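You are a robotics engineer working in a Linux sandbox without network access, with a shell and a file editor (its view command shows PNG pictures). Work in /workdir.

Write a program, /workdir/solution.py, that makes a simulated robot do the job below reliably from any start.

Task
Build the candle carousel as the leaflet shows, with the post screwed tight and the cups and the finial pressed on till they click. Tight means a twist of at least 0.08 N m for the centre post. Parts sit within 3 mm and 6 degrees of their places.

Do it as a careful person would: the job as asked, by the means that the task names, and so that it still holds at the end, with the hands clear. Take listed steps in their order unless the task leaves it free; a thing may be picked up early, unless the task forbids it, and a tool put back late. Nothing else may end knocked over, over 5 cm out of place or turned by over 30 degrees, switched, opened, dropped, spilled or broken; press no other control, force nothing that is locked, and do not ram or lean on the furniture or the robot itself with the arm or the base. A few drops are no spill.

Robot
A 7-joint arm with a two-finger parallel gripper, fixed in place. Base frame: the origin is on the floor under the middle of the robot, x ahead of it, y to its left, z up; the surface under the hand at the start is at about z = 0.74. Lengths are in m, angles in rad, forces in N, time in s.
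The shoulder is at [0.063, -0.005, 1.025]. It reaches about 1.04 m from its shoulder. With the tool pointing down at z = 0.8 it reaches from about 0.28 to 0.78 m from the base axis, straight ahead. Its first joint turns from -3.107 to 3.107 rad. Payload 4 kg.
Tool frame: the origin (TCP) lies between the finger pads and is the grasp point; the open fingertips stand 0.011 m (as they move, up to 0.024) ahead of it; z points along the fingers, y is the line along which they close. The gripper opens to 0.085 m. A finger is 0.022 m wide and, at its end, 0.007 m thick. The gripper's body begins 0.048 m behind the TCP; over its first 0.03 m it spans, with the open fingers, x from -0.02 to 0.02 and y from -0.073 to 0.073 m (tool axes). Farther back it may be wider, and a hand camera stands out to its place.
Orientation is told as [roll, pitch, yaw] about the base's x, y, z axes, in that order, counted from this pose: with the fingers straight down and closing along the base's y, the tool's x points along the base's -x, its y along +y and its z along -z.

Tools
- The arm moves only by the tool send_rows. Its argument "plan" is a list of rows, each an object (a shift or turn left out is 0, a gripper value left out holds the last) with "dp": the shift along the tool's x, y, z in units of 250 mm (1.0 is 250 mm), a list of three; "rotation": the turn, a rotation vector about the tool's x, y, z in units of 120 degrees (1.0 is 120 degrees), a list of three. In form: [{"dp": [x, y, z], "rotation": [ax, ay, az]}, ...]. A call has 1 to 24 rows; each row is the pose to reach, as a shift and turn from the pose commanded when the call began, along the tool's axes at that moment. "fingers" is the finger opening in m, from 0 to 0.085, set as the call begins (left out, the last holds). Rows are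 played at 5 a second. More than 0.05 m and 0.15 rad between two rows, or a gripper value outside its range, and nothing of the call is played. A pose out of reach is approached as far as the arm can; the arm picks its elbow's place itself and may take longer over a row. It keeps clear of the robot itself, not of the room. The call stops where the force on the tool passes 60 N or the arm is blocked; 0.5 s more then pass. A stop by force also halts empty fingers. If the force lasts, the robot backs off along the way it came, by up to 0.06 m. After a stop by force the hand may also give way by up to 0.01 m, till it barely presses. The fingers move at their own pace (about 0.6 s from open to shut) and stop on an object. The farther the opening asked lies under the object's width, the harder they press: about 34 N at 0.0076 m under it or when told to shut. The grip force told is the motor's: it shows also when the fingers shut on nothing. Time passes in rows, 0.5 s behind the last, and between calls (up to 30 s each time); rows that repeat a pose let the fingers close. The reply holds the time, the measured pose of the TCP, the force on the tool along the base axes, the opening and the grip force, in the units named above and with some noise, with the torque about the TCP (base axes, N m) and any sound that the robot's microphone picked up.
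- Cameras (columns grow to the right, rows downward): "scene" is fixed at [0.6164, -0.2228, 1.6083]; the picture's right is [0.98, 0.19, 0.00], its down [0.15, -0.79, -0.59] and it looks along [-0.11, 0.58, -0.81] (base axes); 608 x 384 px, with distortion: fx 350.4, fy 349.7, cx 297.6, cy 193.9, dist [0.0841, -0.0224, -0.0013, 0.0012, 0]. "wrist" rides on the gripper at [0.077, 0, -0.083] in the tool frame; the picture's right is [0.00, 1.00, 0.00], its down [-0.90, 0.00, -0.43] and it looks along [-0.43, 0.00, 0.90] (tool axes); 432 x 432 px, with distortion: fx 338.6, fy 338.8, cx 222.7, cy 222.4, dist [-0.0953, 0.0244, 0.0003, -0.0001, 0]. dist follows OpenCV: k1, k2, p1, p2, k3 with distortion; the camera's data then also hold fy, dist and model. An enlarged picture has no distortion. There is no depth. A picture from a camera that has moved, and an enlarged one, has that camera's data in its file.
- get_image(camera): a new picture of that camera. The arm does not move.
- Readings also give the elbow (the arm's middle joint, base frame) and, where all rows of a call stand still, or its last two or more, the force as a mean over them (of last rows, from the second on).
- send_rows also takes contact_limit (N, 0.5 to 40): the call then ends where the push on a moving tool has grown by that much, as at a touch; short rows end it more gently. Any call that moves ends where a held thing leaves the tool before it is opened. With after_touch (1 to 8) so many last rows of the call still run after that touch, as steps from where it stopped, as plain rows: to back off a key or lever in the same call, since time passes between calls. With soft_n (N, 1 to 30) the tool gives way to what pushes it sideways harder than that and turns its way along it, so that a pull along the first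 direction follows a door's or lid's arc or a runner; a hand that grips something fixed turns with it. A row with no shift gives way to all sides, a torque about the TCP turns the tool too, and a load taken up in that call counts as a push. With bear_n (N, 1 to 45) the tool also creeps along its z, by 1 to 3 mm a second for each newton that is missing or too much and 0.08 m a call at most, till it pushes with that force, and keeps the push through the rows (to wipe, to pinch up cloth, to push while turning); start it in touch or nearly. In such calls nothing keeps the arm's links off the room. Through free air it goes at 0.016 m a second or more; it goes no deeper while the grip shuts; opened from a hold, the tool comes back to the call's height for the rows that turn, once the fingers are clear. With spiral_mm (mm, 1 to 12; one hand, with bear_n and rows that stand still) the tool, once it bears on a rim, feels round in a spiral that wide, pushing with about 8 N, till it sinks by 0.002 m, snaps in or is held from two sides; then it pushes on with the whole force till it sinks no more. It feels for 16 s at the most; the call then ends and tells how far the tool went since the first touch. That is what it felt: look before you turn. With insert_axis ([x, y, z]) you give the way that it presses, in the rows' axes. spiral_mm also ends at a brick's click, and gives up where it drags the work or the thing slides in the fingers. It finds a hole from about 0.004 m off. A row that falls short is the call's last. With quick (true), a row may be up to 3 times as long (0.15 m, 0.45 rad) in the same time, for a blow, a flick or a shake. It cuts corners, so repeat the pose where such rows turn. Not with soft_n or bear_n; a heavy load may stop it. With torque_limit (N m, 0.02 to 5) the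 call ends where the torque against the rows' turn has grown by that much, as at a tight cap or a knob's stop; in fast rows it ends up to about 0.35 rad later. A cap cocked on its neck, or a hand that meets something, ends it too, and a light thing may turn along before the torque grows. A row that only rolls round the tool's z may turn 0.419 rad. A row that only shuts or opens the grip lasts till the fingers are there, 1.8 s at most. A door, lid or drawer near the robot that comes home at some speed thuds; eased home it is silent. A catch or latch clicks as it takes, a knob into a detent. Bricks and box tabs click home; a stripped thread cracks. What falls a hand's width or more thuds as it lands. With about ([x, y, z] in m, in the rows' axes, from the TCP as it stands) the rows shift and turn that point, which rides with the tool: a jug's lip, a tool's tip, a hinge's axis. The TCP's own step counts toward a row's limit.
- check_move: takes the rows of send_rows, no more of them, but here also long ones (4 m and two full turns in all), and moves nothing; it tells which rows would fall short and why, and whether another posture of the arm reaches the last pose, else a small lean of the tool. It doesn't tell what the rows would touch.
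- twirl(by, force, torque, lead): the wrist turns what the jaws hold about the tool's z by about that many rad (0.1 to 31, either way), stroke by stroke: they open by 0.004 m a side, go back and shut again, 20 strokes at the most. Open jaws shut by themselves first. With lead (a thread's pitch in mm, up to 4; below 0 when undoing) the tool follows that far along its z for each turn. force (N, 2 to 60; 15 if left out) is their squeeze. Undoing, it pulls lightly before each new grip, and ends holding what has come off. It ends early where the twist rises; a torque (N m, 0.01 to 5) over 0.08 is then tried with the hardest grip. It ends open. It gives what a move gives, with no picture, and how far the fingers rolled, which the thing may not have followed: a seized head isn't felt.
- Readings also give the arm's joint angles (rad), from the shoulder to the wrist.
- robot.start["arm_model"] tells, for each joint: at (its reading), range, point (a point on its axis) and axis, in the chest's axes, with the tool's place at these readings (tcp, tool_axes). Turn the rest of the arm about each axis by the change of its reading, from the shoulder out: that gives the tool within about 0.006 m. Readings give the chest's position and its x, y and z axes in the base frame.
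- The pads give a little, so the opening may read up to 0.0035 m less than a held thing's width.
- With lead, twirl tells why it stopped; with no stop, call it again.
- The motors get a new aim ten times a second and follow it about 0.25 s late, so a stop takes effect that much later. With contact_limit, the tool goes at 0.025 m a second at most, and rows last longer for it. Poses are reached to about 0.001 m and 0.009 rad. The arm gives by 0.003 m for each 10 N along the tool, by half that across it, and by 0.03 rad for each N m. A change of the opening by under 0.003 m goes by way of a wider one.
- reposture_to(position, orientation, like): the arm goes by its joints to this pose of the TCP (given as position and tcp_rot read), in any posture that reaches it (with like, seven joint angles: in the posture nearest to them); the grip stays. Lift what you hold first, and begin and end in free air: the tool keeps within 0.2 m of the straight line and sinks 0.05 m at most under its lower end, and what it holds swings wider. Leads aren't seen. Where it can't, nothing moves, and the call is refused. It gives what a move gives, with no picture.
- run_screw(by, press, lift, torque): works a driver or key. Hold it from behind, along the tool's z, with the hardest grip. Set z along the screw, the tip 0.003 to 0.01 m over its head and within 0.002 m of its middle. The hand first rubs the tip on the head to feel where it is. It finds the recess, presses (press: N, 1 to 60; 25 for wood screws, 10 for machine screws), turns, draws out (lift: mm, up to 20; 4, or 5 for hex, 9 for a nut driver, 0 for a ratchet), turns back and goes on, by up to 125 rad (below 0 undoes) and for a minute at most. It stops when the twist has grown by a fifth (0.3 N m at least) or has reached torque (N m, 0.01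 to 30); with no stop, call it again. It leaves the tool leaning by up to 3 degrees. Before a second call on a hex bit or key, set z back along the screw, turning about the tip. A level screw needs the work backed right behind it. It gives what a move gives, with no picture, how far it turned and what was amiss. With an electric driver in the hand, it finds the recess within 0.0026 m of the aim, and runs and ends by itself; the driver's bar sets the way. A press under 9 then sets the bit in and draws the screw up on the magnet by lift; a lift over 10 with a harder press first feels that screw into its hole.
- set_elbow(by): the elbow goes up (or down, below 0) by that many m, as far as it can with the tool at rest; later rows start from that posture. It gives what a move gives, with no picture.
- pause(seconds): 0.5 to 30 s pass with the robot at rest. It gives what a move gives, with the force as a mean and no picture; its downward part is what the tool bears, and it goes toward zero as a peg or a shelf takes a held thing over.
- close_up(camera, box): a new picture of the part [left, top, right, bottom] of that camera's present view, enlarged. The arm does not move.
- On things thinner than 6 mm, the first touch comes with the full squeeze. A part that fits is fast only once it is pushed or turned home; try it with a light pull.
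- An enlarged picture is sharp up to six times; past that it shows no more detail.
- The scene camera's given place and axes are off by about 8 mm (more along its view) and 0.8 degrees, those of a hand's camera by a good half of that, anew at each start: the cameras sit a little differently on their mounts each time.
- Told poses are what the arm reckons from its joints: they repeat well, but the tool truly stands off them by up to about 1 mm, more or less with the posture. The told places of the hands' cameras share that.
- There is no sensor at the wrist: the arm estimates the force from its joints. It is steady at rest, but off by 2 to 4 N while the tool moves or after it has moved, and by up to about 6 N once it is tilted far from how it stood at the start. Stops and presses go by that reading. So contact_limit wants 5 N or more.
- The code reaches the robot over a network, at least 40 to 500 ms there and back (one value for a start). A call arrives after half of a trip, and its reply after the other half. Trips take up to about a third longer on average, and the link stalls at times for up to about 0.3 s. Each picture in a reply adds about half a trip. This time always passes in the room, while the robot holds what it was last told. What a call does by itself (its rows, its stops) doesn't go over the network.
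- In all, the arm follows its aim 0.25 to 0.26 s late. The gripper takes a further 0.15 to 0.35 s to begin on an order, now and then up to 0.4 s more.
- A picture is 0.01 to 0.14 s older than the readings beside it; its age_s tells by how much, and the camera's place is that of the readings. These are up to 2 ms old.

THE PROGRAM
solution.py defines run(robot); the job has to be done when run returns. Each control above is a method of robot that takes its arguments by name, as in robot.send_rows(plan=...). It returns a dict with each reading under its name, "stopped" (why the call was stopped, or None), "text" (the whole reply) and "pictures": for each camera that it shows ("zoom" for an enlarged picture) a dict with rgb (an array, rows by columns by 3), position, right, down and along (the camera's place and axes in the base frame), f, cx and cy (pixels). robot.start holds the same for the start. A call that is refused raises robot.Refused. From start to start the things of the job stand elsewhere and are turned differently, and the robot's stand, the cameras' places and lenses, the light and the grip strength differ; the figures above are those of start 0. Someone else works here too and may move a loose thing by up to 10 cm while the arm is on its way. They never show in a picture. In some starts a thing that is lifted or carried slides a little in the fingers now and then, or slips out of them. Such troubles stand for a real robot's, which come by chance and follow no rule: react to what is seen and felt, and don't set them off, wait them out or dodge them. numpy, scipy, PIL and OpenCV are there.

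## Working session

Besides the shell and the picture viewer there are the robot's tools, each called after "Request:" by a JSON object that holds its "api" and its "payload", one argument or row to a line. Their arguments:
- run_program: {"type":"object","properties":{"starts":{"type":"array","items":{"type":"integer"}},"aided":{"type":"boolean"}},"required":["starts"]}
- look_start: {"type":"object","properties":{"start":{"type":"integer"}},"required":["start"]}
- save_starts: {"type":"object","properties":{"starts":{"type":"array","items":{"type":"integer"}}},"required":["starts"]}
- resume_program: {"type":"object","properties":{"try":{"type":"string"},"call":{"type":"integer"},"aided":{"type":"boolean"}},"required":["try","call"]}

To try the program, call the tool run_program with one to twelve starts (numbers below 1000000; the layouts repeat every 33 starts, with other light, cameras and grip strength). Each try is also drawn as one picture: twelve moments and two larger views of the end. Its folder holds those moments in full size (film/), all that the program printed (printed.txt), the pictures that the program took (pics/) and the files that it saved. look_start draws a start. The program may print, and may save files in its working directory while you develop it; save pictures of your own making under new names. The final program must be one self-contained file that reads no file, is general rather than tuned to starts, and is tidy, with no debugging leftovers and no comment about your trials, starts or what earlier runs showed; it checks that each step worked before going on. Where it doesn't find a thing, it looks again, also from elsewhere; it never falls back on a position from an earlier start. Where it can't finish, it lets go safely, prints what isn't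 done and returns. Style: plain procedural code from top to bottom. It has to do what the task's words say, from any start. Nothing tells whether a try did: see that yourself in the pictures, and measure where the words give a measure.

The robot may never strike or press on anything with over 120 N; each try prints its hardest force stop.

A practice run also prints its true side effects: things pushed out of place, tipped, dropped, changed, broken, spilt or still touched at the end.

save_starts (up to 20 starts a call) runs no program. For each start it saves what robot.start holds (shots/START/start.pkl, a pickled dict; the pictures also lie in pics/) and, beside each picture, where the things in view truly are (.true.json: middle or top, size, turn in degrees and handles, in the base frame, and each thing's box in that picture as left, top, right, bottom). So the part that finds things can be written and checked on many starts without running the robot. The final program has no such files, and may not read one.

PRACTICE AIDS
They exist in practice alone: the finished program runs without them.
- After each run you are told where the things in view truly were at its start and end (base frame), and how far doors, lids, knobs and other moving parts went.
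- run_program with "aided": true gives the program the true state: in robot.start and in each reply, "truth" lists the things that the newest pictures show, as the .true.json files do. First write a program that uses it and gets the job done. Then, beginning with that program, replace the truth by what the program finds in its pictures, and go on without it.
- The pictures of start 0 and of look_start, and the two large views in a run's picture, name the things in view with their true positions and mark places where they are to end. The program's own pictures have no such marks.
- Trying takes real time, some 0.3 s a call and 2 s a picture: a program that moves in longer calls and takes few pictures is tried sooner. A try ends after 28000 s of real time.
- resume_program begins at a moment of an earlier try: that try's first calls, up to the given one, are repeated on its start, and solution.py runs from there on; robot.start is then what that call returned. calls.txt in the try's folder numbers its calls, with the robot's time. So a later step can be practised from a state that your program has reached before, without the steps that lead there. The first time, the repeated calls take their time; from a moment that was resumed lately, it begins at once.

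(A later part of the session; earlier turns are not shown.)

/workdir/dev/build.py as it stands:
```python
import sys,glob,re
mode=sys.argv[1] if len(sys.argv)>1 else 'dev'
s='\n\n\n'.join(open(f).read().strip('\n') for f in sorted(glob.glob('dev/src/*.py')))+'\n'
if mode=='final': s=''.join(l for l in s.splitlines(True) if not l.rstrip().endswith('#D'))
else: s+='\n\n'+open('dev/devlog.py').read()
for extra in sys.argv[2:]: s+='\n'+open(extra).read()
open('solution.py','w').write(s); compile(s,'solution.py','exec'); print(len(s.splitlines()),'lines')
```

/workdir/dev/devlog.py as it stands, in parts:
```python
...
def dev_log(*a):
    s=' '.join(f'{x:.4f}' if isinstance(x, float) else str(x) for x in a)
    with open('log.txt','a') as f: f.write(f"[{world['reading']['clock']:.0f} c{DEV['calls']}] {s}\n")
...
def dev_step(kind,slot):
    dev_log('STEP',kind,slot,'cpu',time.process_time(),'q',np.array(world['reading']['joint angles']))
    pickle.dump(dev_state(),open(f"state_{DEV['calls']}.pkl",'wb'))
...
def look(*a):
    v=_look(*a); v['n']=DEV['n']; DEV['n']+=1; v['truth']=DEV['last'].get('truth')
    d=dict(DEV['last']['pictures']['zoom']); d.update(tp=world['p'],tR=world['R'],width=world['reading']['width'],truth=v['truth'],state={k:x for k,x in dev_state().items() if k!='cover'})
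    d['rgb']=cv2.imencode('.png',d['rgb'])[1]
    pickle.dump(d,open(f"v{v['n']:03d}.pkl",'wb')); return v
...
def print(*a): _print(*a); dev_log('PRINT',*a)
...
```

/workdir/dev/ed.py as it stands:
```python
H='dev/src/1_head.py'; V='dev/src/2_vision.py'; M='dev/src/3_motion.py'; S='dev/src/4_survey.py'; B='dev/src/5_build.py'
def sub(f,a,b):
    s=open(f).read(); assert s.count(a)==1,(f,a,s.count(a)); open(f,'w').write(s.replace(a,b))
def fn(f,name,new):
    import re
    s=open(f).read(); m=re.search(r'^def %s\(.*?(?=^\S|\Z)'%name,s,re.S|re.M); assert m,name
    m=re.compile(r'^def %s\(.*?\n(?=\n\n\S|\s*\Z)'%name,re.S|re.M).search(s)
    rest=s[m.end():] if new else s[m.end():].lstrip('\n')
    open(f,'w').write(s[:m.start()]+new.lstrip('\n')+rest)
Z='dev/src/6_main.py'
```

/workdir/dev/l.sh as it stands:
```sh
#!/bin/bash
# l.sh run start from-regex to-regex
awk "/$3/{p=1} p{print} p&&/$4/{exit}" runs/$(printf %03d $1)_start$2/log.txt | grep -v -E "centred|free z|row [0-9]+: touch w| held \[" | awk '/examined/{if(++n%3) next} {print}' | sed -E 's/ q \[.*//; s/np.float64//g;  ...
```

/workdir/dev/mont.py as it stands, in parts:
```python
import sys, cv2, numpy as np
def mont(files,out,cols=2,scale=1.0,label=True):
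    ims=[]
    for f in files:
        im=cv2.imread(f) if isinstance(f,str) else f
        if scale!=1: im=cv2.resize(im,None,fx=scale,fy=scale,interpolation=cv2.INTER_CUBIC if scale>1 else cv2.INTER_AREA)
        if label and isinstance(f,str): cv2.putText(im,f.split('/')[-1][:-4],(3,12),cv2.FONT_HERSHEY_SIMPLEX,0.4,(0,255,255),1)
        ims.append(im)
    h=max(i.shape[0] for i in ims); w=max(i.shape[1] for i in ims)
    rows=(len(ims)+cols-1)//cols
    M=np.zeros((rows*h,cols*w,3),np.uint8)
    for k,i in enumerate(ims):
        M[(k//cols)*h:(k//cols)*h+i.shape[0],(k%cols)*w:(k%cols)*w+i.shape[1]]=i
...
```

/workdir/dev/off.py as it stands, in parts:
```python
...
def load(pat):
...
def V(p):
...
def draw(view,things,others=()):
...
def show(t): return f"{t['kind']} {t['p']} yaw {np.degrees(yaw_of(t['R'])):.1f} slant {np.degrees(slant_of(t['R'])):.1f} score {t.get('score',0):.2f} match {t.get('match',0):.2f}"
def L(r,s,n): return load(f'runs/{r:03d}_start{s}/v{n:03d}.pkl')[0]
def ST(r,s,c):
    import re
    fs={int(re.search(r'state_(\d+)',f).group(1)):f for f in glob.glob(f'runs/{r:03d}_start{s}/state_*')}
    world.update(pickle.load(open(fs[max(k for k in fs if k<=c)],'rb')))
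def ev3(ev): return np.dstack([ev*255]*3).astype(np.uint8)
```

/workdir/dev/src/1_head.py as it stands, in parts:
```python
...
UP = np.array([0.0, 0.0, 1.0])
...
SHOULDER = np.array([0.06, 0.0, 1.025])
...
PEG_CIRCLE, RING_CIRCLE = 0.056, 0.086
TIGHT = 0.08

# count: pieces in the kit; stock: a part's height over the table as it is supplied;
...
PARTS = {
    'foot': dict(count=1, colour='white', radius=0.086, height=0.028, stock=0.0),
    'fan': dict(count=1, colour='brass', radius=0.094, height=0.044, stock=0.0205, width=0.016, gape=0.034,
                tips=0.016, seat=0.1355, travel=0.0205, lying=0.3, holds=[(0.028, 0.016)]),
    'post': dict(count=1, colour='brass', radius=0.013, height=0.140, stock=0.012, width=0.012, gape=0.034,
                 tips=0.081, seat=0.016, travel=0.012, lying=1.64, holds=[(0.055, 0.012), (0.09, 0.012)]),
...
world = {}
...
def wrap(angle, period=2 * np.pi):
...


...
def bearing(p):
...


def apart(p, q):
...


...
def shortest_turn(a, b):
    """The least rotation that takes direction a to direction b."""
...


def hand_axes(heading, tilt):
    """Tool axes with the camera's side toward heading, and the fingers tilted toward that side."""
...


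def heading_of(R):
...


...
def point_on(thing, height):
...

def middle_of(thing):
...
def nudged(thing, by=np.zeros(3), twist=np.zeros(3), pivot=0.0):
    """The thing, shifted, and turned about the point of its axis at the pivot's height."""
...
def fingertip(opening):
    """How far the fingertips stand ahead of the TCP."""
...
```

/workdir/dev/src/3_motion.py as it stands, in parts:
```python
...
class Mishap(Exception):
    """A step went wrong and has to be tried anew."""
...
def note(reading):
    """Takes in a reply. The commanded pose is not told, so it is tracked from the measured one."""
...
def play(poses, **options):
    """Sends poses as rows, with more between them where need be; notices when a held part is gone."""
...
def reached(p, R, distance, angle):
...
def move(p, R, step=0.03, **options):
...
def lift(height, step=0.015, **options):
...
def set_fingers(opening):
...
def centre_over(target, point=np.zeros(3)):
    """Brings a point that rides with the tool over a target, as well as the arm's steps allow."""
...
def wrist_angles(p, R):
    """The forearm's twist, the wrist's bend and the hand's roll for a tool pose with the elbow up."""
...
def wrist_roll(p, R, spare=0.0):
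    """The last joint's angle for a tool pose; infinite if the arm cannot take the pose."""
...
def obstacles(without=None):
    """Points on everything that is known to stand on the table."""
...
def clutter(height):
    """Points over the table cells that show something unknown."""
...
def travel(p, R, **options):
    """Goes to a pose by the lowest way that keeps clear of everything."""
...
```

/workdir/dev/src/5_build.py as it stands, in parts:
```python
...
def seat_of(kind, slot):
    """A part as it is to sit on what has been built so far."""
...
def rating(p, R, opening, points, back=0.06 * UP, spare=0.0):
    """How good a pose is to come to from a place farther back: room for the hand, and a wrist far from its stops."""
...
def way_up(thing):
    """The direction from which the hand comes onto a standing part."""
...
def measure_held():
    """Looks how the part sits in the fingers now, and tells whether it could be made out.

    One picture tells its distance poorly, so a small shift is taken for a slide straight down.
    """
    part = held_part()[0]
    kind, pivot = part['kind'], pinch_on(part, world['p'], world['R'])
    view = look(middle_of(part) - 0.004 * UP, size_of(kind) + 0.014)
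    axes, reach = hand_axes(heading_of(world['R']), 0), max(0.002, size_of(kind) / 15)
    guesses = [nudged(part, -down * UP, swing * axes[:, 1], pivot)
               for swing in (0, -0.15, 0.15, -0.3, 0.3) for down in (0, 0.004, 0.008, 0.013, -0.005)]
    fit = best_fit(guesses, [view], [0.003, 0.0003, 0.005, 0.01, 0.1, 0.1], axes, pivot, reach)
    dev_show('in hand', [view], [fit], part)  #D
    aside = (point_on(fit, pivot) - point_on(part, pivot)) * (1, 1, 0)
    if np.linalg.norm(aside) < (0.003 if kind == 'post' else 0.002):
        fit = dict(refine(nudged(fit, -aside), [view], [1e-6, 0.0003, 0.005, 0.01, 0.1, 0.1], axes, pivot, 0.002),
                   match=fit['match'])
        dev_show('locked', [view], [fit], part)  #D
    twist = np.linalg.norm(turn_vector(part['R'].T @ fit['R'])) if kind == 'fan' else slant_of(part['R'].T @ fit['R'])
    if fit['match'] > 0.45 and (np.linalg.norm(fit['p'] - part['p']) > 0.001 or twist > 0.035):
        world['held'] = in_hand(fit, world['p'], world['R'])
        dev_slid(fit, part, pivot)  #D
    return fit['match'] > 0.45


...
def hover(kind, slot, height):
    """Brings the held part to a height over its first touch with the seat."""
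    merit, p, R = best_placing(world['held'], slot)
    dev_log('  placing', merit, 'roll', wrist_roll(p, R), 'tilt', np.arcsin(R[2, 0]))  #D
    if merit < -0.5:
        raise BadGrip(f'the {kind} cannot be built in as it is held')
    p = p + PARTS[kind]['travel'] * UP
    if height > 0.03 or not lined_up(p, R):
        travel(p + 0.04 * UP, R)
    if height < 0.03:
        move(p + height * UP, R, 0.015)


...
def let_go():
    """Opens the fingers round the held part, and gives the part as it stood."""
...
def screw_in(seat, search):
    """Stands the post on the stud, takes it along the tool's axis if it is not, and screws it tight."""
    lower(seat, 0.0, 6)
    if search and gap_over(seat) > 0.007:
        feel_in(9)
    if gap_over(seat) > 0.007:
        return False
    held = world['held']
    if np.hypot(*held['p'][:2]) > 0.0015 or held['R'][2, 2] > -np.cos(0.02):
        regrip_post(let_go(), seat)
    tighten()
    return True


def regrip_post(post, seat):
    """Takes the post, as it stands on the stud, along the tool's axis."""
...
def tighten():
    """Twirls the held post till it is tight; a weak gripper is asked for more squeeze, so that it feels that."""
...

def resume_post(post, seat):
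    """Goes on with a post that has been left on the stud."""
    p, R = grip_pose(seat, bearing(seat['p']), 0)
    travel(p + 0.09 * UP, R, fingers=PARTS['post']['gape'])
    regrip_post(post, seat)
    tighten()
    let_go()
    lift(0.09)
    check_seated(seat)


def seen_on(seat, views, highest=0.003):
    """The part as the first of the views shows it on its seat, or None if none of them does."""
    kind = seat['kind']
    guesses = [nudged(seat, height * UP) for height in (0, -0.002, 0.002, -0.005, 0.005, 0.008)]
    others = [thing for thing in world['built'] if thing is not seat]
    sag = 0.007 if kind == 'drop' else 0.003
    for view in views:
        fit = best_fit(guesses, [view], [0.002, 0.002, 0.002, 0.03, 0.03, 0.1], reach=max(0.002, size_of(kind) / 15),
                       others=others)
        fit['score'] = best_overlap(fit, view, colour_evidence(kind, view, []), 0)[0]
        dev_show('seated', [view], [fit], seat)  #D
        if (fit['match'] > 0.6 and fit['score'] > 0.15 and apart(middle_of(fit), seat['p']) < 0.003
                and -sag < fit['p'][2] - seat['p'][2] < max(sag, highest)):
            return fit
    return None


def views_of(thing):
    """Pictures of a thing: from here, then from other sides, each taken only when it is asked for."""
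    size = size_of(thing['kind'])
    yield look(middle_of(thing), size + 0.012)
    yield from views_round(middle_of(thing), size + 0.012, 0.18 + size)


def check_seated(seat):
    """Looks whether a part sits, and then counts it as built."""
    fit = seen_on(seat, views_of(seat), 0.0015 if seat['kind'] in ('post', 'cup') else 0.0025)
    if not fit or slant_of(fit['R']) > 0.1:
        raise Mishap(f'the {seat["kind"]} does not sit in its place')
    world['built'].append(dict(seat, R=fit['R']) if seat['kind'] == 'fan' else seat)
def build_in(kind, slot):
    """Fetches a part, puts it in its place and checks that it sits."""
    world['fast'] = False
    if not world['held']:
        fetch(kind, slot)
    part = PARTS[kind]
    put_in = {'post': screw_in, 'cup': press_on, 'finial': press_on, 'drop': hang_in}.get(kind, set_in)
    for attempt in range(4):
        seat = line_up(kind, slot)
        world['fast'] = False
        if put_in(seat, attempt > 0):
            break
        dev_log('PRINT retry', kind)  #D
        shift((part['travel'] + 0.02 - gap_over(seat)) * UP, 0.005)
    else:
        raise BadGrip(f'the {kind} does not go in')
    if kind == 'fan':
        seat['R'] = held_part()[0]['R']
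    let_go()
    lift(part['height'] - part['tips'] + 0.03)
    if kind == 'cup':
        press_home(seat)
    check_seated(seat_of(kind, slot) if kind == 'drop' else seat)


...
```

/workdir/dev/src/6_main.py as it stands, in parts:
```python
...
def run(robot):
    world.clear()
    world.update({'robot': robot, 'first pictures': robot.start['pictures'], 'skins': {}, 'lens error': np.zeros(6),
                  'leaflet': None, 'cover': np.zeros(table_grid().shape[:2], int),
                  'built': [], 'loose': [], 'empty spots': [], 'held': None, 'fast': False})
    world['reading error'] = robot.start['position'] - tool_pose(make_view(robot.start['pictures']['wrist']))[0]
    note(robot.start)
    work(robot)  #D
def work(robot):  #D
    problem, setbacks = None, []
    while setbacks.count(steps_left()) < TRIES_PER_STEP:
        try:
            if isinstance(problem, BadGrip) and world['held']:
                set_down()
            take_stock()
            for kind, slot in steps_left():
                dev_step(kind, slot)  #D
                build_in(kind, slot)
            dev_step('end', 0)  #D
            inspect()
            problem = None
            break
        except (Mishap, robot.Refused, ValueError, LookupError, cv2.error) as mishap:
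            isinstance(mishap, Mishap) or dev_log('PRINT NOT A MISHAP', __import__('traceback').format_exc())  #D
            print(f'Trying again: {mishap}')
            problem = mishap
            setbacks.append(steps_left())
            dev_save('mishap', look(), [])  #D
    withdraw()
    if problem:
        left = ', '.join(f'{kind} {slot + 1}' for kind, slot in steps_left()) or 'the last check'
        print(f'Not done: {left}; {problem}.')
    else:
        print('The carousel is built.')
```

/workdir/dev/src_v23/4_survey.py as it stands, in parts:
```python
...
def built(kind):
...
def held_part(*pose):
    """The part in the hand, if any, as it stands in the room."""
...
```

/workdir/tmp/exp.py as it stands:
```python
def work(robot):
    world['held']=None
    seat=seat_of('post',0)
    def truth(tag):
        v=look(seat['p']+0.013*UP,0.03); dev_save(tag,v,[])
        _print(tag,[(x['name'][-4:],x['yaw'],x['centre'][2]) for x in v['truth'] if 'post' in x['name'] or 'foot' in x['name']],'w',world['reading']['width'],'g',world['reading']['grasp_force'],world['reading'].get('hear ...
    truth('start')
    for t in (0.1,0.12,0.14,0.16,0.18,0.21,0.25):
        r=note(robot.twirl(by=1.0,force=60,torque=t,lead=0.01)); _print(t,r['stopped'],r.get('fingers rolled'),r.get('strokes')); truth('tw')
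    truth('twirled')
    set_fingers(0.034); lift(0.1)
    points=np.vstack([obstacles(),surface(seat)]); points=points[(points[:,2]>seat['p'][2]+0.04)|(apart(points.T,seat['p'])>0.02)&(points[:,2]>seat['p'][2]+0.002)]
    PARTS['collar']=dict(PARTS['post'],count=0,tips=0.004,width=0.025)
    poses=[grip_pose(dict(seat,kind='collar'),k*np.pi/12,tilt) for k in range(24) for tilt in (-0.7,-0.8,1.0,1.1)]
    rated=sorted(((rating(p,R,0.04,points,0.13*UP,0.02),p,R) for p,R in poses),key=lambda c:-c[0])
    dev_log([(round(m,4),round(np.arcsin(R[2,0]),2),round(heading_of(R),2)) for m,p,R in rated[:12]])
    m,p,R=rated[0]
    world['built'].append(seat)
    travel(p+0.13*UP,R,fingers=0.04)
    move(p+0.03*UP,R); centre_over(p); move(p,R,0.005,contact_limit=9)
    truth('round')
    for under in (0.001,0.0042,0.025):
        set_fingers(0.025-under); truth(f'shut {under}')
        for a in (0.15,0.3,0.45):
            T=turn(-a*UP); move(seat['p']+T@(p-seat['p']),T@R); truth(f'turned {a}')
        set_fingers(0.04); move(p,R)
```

```bash
cd /workdir; python3 - <<'E'
import sys; sys.path.insert(0,'dev')
from ed import *
sub(H,'import re\n\n','')
sub(H,"TIGHT = 0.08\n","COLLAR = dict(width=0.0255, gape=0.04, tips=0.004)\n")
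fn(B,'grip_pose','''
def grip_pose(thing, heading, tilt, part=None):
    """The tool pose that takes a standing part, its axis running across the pads from their low corner."""
    part, R = part or PARTS[thing['kind']], shortest_turn(UP, way_up(thing)) @ hand_axes(heading, tilt)
    aside = np.clip(-0.015 * tilt, -0.006, 0.006)
    height = part['tips'] + (0.011 - abs(aside)) * abs(np.sin(tilt))
    return point_on(thing, height) - R @ (aside, 0, fingertip(part['width'])), R
''')
sub(B,'''if it is not, and screws it tight."""''','''if it is not, and screws it down."""''')
sub(B,'''        regrip_post(let_go(), seat)
    tighten()
''','''        regrip_post(let_go(), seat)
    run_down()
''')
fn(B,'tighten','''
def run_down():
    """Twirls the held post till it turns no more under a twist that the grip on its thin shank can bear."""
    strength = max(world['reading']['grasp_force'], 15)
    for leverage in (0.003, 0.003, 0.0028, 0.0024, 0.002, 0.002):
        reading = note(world['robot'].twirl(by=31, force=35, torque=leverage * strength, lead=1.0))
        stop = reading['stopped'] or ''
        if 'nothing' in stop:
            break
        if 'torque asked' in stop and reading['fingers rolled'] < 1.5:
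            world['fast'] = True
            return
    let_go()
    raise Mishap('the post does not come to the end of its thread')
''')
fn(B,'resume_post','''
def resume_post(post, seat):
    """Goes on with a post that has been left on the stud."""
    p, R = grip_pose(seat, bearing(seat['p']), 0)
    travel(p + 0.09 * UP, R, fingers=PARTS['post']['gape'])
    regrip_post(post, seat)
    run_down()
    let_go()
    lift(0.09)
    check_seated(seat)


def collar_strokes(post):
    """Ways for the slanted hand to turn the post by its collar, as (rating, poses)."""
    points = obstacles()
    heights = points[:, 2] - post['p'][2]
    points = points[np.where(apart(points.T, post['p']) < 0.02, heights > 0.04, heights > 0.002)]
    points = np.vstack([points, clutter(0.035)])
    points = points[apart(points.T, post['p']) < 0.45]
    for tilt in (-0.8, -0.68, 1.05):
        for heading in np.arange(24) * np.pi / 12:
            poses = [grip_pose(post, heading - angle, tilt, COLLAR) for angle in np.linspace(0, 0.45, 10)]
            yield min(rating(*pose, COLLAR['gape'], points, 0.15 * UP, 0.02) for pose in poses[::3]), poses


def pull_tight():
    """Turns the post on by its wide collar till the fingers slip there, at about twice the twist asked for."""
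    merit, poses = max(collar_strokes(built('post')[0]), key=lambda stroke: stroke[0])
    dev_log('  collar', merit, 'tilt', np.arcsin(poses[0][1][2, 0]), 'roll', wrist_roll(*poses[0]))  #D
    if merit < 0:
        raise Mishap('there is no room for the hand at the collar of the post')
    p, R = poses[0]
    travel(p + 0.15 * UP, R, fingers=COLLAR['gape'])
    move(p + 0.04 * UP, R, 0.015)
    for _ in range(2):
        centre_over(p)
        if move(p, R, 0.005, contact_limit=9)['stopped'] and not reached(p, R, 0.004, 0.1):
            raise Mishap('the fingers do not get round the collar of the post')
        set_fingers(COLLAR['width'] - 0.006)
        reading = play(poses)
        dev_log('  stroke', reading['width'], reading['grasp_force'], reading['ft_force'], reading['joint angles'])  #D
        turned = reading['grasp_force'] > 12 and reached(*poses[-1], 0.004, 0.05)
        set_fingers(COLLAR['gape'])
        dev_post()  #D
        if not turned:
            raise Mishap('the fingers did not turn the collar of the post')
    world['tight'] = True
    lift(0.15)
''')
sub(B,'''    check_seated(seat_of(kind, slot) if kind == 'drop' else seat)
''','''    check_seated(seat_of(kind, slot) if kind == 'drop' else seat)
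''')
sub(Z,"""                dev_step(kind, slot)  #D
""","""                if built('post') and not world['tight']:
                    pull_tight()
                dev_step(kind, slot)  #D
""")
sub(Z,"'held': None, 'fast': False})","'held': None, 'fast': False, 'tight': False})")
open('dev/devlog.py','a').write('''def dev_post():
    v=look(built('post')[0]['p']+0.013*UP,0.03)
    dev_log('  POST',[(x['name'][-4:],x['yaw']) for x in v['truth'] or [] if 'post' in x['name'] or 'foot' in x['name']])
''')
E
cat > tmp/t.py <<'E'
exec(open('dev/off.py').read())
import re
seen=set()
for d in sorted(glob.glob('runs/0[23]*_start*'),reverse=True):
    s=int(d.split('start')[1])
    if s%33 in seen: continue
    fs=sorted(glob.glob(d+'/state_*'),key=lambda f:int(re.search(r'state_(\d+)',f).group(1)))
    for f in fs:
        st=pickle.load(open(f,'rb'))
        if [t['kind'] for t in st['built']]==['foot','post'] and st['cover'].shape==world['cover'].shape:
            world.update(st); seen.add(s%33); t=time.time()
            c=sorted(collar_strokes(built('post')[0]),key=lambda s:-s[0]); post=built('post')[0]
            p,R=c[0][1][0]
            print(s%33,f"r {apart(post['p'],SHOULDER):.2f} best {c[0][0]:.4f} tilt {np.arcsin(R[2,0]):.2f} rel {wrap(heading_of(R)-bearing(p)):.2f} good {sum(m>0.005 for m,_ in c)}",np.array(wrist_angles(p,R)),f'{time.time()-t:.1f}s')
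            break
E
python3 tmp/t.py
```

```text
17 r 0.46 best 0.0132 tilt -0.80 rel -0.92 good 18 [ 0.4411  1.5799 -0.4807] 0.4s
16 r 0.52 best 0.0133 tilt -0.80 rel -1.32 good 18 [ 0.6399  1.4221 -0.6806] 0.3s
3 r 0.54 best 0.0129 tilt -0.80 rel -1.84 good 16 [ 0.9772  1.0259 -0.6964] 0.4s
1 r 0.67 best 0.0129 tilt -0.80 rel -1.76 good 12 [ 0.8326  1.2842 -1.0589] 0.3s
0 r 0.68 best 0.0116 tilt -0.80 rel 2.37 good 7 [1.3681 0.6961 0.9315] 0.3s
19 r 0.61 best 0.0119 tilt -0.80 rel 2.03 good 9 [1.0869 0.9403 0.8448] 0.4s
18 r 0.55 best 0.0124 tilt -0.80 rel -1.28 good 12 [ 0.62    1.5223 -0.7299] 0.3s
15 r 0.53 best 0.0128 tilt -0.80 rel -1.38 good 13 [ 0.6693  1.3863 -0.7001] 0.3s
8 r 0.48 best 0.0135 tilt -0.80 rel -0.99 good 16 [ 0.4761  1.5734 -0.5259] 0.4s
5 r 0.60 best 0.0126 tilt -0.80 rel -1.44 good 12 [ 0.6977  1.4921 -0.8783] 0.3s
2 r 0.39 best 0.0135 tilt -0.80 rel -0.59 good 26 [ 0.2715  1.5511 -0.2682] 0.4s
13 r 0.33 best 0.0133 tilt -0.80 rel -0.54 good 23 [ 0.2365  1.4096 -0.1943] 0.4s
11 r 0.56 best 0.0133 tilt -0.80 rel -1.40 good 16 [ 0.681   1.4228 -0.7645] 0.4s
10 r 0.31 best 0.0134 tilt -0.80 rel -0.39 good 21 [ 0.1694  1.4191 -0.139 ] 0.4s
9 r 0.55 best 0.0130 tilt -0.80 rel -1.39 good 16 [ 0.6762  1.4231 -0.7543] 0.4s
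14 r 0.54 best 0.0128 tilt -0.80 rel -1.36 good 17 [ 0.6594  1.4304 -0.7267] 0.4s
12 r 0.51 best 0.0132 tilt -0.80 rel -1.21 good 17 [ 0.5833  1.4997 -0.6458] 0.4s
7 r 0.56 best 0.0124 tilt -0.80 rel -1.24 good 12 [ 0.6084  1.5813 -0.7501] 0.3s
6 r 0.34 best 0.0135 tilt -0.80 rel -1.22 good 29 [ 0.5676  1.1624 -0.3354] 0.3s
4 r 0.64 best 0.0120 tilt -0.68 rel -1.50 good 8 [ 0.637   1.4284 -1.0166] 0.2s
```

```bash
cd /workdir; python3 - <<'E'
import sys; sys.path.insert(0,'dev')
from ed import *
sub(B,'''    if merit < 0:
        raise Mishap('there is no room for the hand at the collar of the post')
''','''    if merit < 0:
        print('There is no room for the hand at the collar: the post is only as tight as twirling made it.')
        return
''')
sub(B,'''    for _ in range(2):
        centre_over(p)
''','''    centre_over(p)
    for _ in range(2):
''')
sub(B,'''    world['tight'] = True
''','')
sub(Z,"""                    pull_tight()
""","""                    pull_tight()
                    world['tight'] = True
""")
E
bash dev/l.sh 35 132 "STEP post" "STEP cup"; bash dev/l.sh 35 132 "c37[0-9]\]" "set down"; python3 dev/mont.py /tmp/m.jpg 4 0.8 $(ls runs/035_start132/v01[2-9]_{gripped,in_hand}.jpg runs/035_start132/v02[0-3]_in_hand.jpg 2>/dev/null | sort)
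```

```text
c30 STEP post 0 cpu 9.7001
c30 grip -0.0035 roll 0.8861 tilt 0.4500 0.0120 True [0. 0. 0.04]
c32 v10 wide post [775.9 349.9 752. ] slant 0.1 sc 0.88 m 0.98 |T d [ 0.9 1. -0. ] tilt 0 moved [0.98 4.08 0.02] 0.2deg
c32 grip -0.0024 roll 0.8827 tilt 0.4500 0.0120 True [0. 0. 0.04]
c34 v11 near post [776.4 349.6 752. ] slant 0.1 sc 0.88 m 0.97 |T d [ 1.4 0.6 -0. ] tilt 0 moved [0.01 0.6 0. ] 0.2deg
c38 v12 gripped post [776.1 349.6 751.9] slant 0.1 sc 0.88 m 0.93 |T d [ 1.2 0.5 -0.1] tilt 0 moved [-0.17 -0.28 0. ] 0.1deg
c39 placing 0.0157 roll 0.3308 tilt 0.4493
c41 v13 in hand post [556.9 476.2 813.9] slant 5.7 m 0.68 |T d [ 0.7 -1. 32.6] tilt 1 moved [ 6.62 -0.64 -4.62] 5.6deg
c41 v13 locked post [556.7 476.6 815.7] slant 4.3 m 0.68 |T d [ 1.3 0.9 34.5] tilt 1 moved [ 6.81 -1.02 -6.4 ] 4.2deg
c41 SLID post [-0. -0.15 -6.14] [ 0.44 4.22 -2.31]
c42 v14 seat foot [554.6 470.3 740.6] slant 0.0 m 0.93 |T d [1.6 0.3 0.6] tilt 0 moved [0.22 0.71 0. ] 0.0deg
c42 placing 0.0159 roll 0.1945 tilt 0.3784
c44 v15 in hand post [552.2 468.8 775.1] slant 5.6 m 0.83 |T d [2.3 1.4 6.8] tilt 5 moved [-12. -1.32 24.03] 7.4deg
c44 v15 locked post [552.5 469.4 777.8] slant 5.9 m 0.83 |T d [2.9 2.1 9.5] tilt 5 moved [-11.44 -1.47 21.32] 7.6deg
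c44 SLID post [-0. 0.01 21.74] [ 0.82 -7.62 4.68]
c45 v16 seat foot [554.4 470.4 740.6] slant 0.0 m 0.91 |T d [1.4 0.4 0.6] tilt 0 moved [-0.05 -0.19 0.02] 0.0deg
c45 placing 0.0158 roll -0.2373 tilt 0.5130
c46 PRINT Trying again: the arm did not get where it was sent
c50 v18 carousel foot [554.5 470.2 740.6] slant 0.0 m 0.83 |T d [1.5 0.2 0.6] tilt 0 moved [ 0.15 0.06 -0.02] 0.0deg
c50 v18 refound foot [554.4 470.3 740.6] slant 0.0 m 0.00 |T d [1.4 0.3 0.6] tilt 0
c50 STEP post 0 cpu 13.6302
c50 placing 0.0148 roll -1.7045 tilt 0.5130
c52 v19 in hand post [562.8 464.5 798.1] slant 6.5 m 0.95 |T d [ 1.4 1.2 -1.3] tilt 6 moved [10.13 0.73 10.5 ] 6.5deg
c52 v19 locked post [562.6 464.7 799.9] slant 5.2 m 0.95 |T d [2.5 0.5 0.6] tilt 6 moved [9.83 0.72 8.72] 5.2deg
c52 SLID post [-0. -0.18 9.16] [-0.38 5.19 2.17]
c53 v20 seat foot [554.3 470.4 740.5] slant 0.0 m 0.96 |T d [1.3 0.4 0.5] tilt 0 moved [-0.18 0.01 0.07] 0.0deg
c53 placing 0.0152 roll -1.6136 tilt 0.4214
c55 v21 in hand post [554.5 471.3 776.6] slant 1.2 m 0.86 |T d [ 1.1 0.7 -1.4] tilt 1 moved [-0.39 -0.28 1.63] 1.2deg
c55 v21 locked post [554.5 471.4 779.3] slant 0.4 m 0.86 |T d [ 2.5 -0.2 1.3] tilt 1 moved [-0.48 -0.28 -1.07] 0.3deg
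c55 adj post [-0. 0.01 -1.06] [ 0.14 -0.23 -0.17]
c56 v22 seat foot [554.3 470.3 740.6] slant 0.0 m 0.91 |T d [1.3 0.3 0.6] tilt 0 moved [ 0.06 -0.01 0. ] 0.0deg
c56 placing 0.0152 roll -1.6186 tilt 0.4254
c58 lowered: gap 4.6487 off [ 1.51 -2. ] F [3.8, -1.4, -2.9]
c61 v23 standing post post [555.2 468.9 761.5] slant 0.1 m 0.84 |T d [ 2.2 -0.2 1.5] tilt 0 moved [-0.83 -0.19 -0.27] 0.3deg
c65 v24 gripped post [554.6 469.7 761.5] slant 0.6 m 0.89 |T d [ 2.1 -0.7 1.5] tilt 0 moved [-0.99 -0.3 0. ] 0.5deg
c66 >> fingers rolled: 14.137 | strokes: 6 w 0.0189 g 0.1000
c67 >> fingers rolled: 10.559 | strokes: 6 | stopped: the twist at the wrist rose to the torque asked for w 0.0189 g 0.1000
c70 v25 seated post [554.2 470.3 755. ] slant 0.2 sc 0.76 m 0.98 |T d [ 1. 0.1 -1. ] tilt 0 moved [-0.13 -0.02 1.53] 0.2deg
c70 STEP cup 0 cpu 15.0890
c370 v141 ring fan [553.9 469.7 875.9] slant 3.4 m 0.92 |T d [14.8 6. -0.2] tilt 3 moved [ 0.2 0.02 -0.07] 0.1deg
c370 ring off [ 0.28 -0.19]
c370 steer -0.1333
c371 lowered: gap 0.6943 off [ 0.07 -0.02] F [1.8, -0.4, -0.7]
c374 v142 seated drop [474. 437.9 838.1] slant 3.0 sc 0.73 m 0.90 |T d [ 1.4 0.4 -0.4] tilt 3 moved [-2.08 1.9 0.44] 3.0deg
c374 STEP drop 2 cpu 94.5807
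c374 grip 0.0099 roll 0.8430 tilt 0.1500 0.0144 True [0. 0. 0.04]
c376 v143 wide drop [690. 248.1 746. ] slant 0.0 sc 0.80 m 0.97 |T d [ 1. 0.1 -0.5] tilt 2 moved [-1.33 0.26 -0. ] 0.0deg
c376 grip 0.0099 roll 0.8438 tilt 0.1500 0.0144 True [0. 0. 0.04]
c378 v144 near drop [690.2 249.9 746. ] slant 1.9 sc 0.80 m 0.93 |T d [ 1. 0.8 -0.5] tilt 2 moved [ 1.67 -0.6 -0.03] 1.9deg
c382 v145 gripped drop [691.4 252. 746.1] slant 4.0 sc 0.80 m 0.56 |T d [ 1.5 2. -0.4] tilt 2 moved [ 2.44 0.2 -0.1 ] 2.2deg
c383 placing -1.0000 roll inf tilt 0.0834
c383 PRINT Trying again: the drop cannot be built in as it is held
c384 PRINT set down 0.0156 [0.69 0.25 0.82] 0.0834
```

View /tmp/m.jpg

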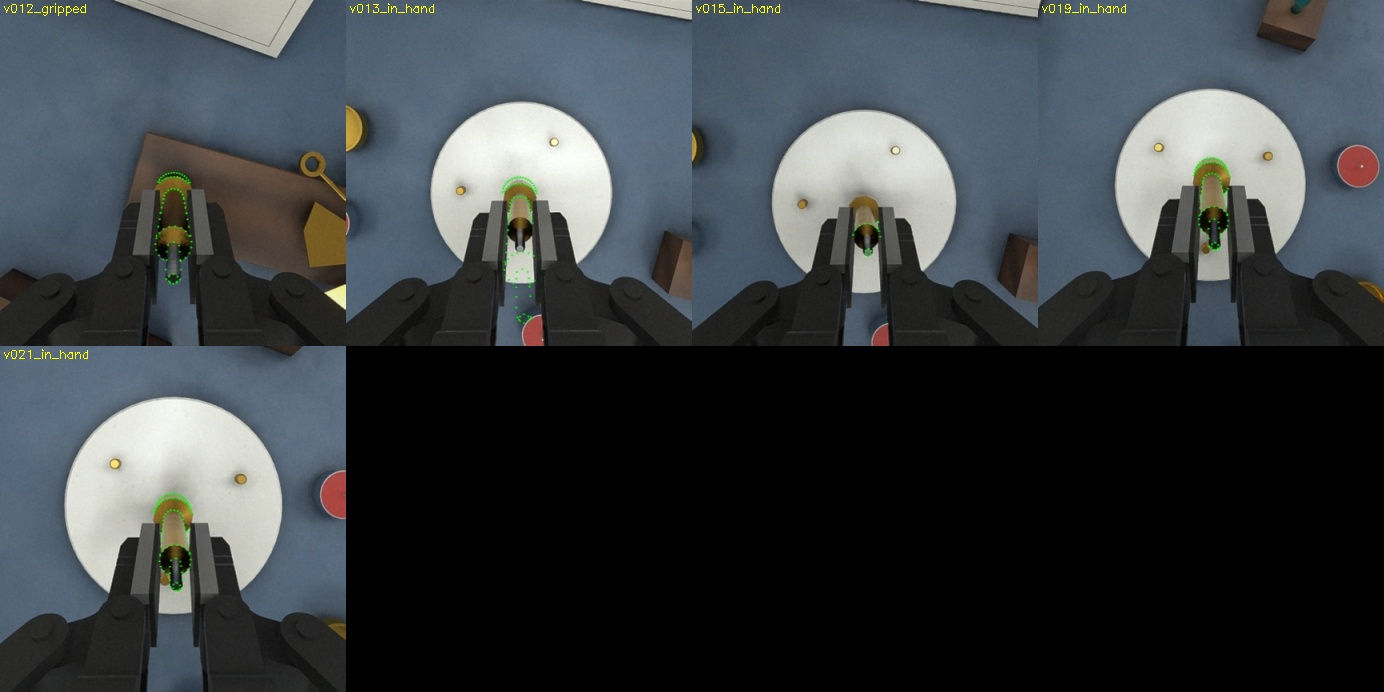

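```bash
cd /workdir; python3 - <<'E'
import sys; sys.path.insert(0,'dev')
from ed import *
sub(B,'''    guesses = [nudged(part, -down * UP, swing * axes[:, 1], pivot)
               for swing in (0, -0.15, 0.15, -0.3, 0.3) for down in (0, 0.004, 0.008, 0.013, -0.005)]
''','''    slides = (0, 0.004, 0.008, 0.013, -0.005) + (0.018, 0.023, 0.028, 0.033) * (kind in ('post', 'fan'))
    guesses = [nudged(part, -down * UP, swing * axes[:, 1], pivot)
               for swing in (0, -0.15, 0.15, -0.3, 0.3) for down in slides]
''')
sub(B,"        move(p + height * UP, R, 0.015)\n","        move(p + height * UP, R, 0.015, contact_limit=12)\n")
E
grep -n "def best_fit" -A16 dev/src/2_vision.py; cat > tmp/t.py <<'E'
exec(open('dev/off.py').read())
ims=[]
for n in (13,):
    d=L(35,132,n); v=V(d); look=lambda *a: v
    t=time.time(); print(measure_held(),show(held_part()[0]),middle_of(held_part()[0]),[x['centre'] for x in d['truth'] if 'post' in x['name']],time.time()-t)
    cv2.imwrite(f'/tmp/a{n}.jpg',draw(v,held_part()))
E
python3 tmp/t.py; python3 dev/mont.py /tmp/m.jpg 3 1 /tmp/a13.jpg runs/035_start132/v144_near.jpg runs/035_start132/v145_gripped.jpg
```

```text
254:def best_fit(guesses, *args, **options):
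255-    """Refines one guess after the other, till one fits beyond doubt, and gives the best."""
256-    fits = []
257-    for guess in guesses:
258-        fits.append(refine(guess, *args, **options))
259-        if fits[-1]['match'] > 0.85:
260-            break
261-    return max(fits, key=lambda fit: fit['match'])
262-
263-
264-# ---------------------------------------------------------------- finding things
265-
266-def silhouette(thing, view, shape=None):
267-    """Mask of a thing's coloured body, without the post's steel needle and a lying tealight's mirroring bottom."""
268-    shape = shape or visible_shape(thing)
269-    bodies = plates(shape)
270-    for profile, offset in solids(shape):
True post [0.5538 0.4719 0.779 ] yaw -9.4 slant 0.8 score 0.00 match 0.93 [0.5538 0.4709 0.8489] [[0.553, 0.471, 0.851]] 0.2403862476348877
```

View /tmp/m.jpg

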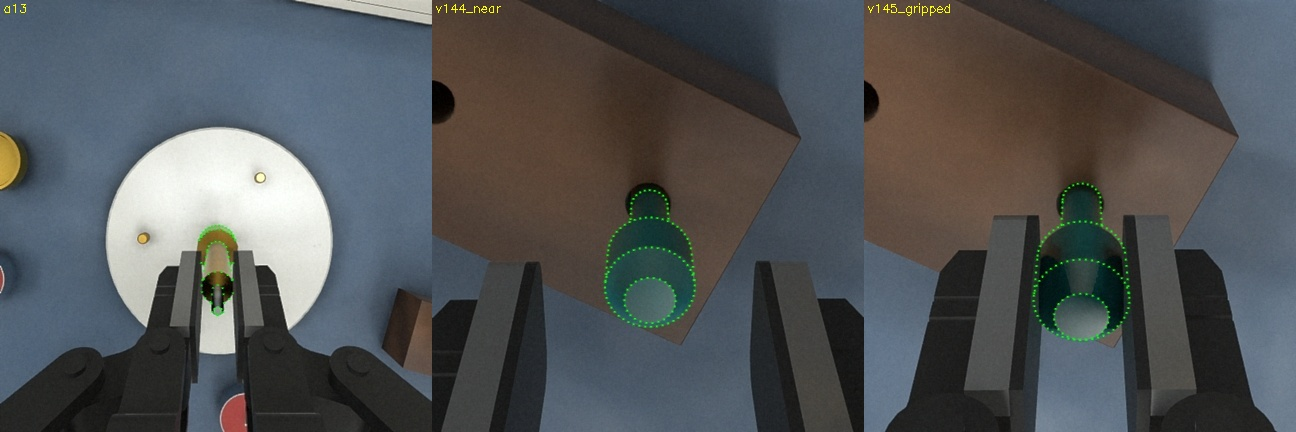

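```bash
cd /workdir; python3 dev/build.py dev; cp -r dev/src dev/src_v24
```

```text
2092 lines
```

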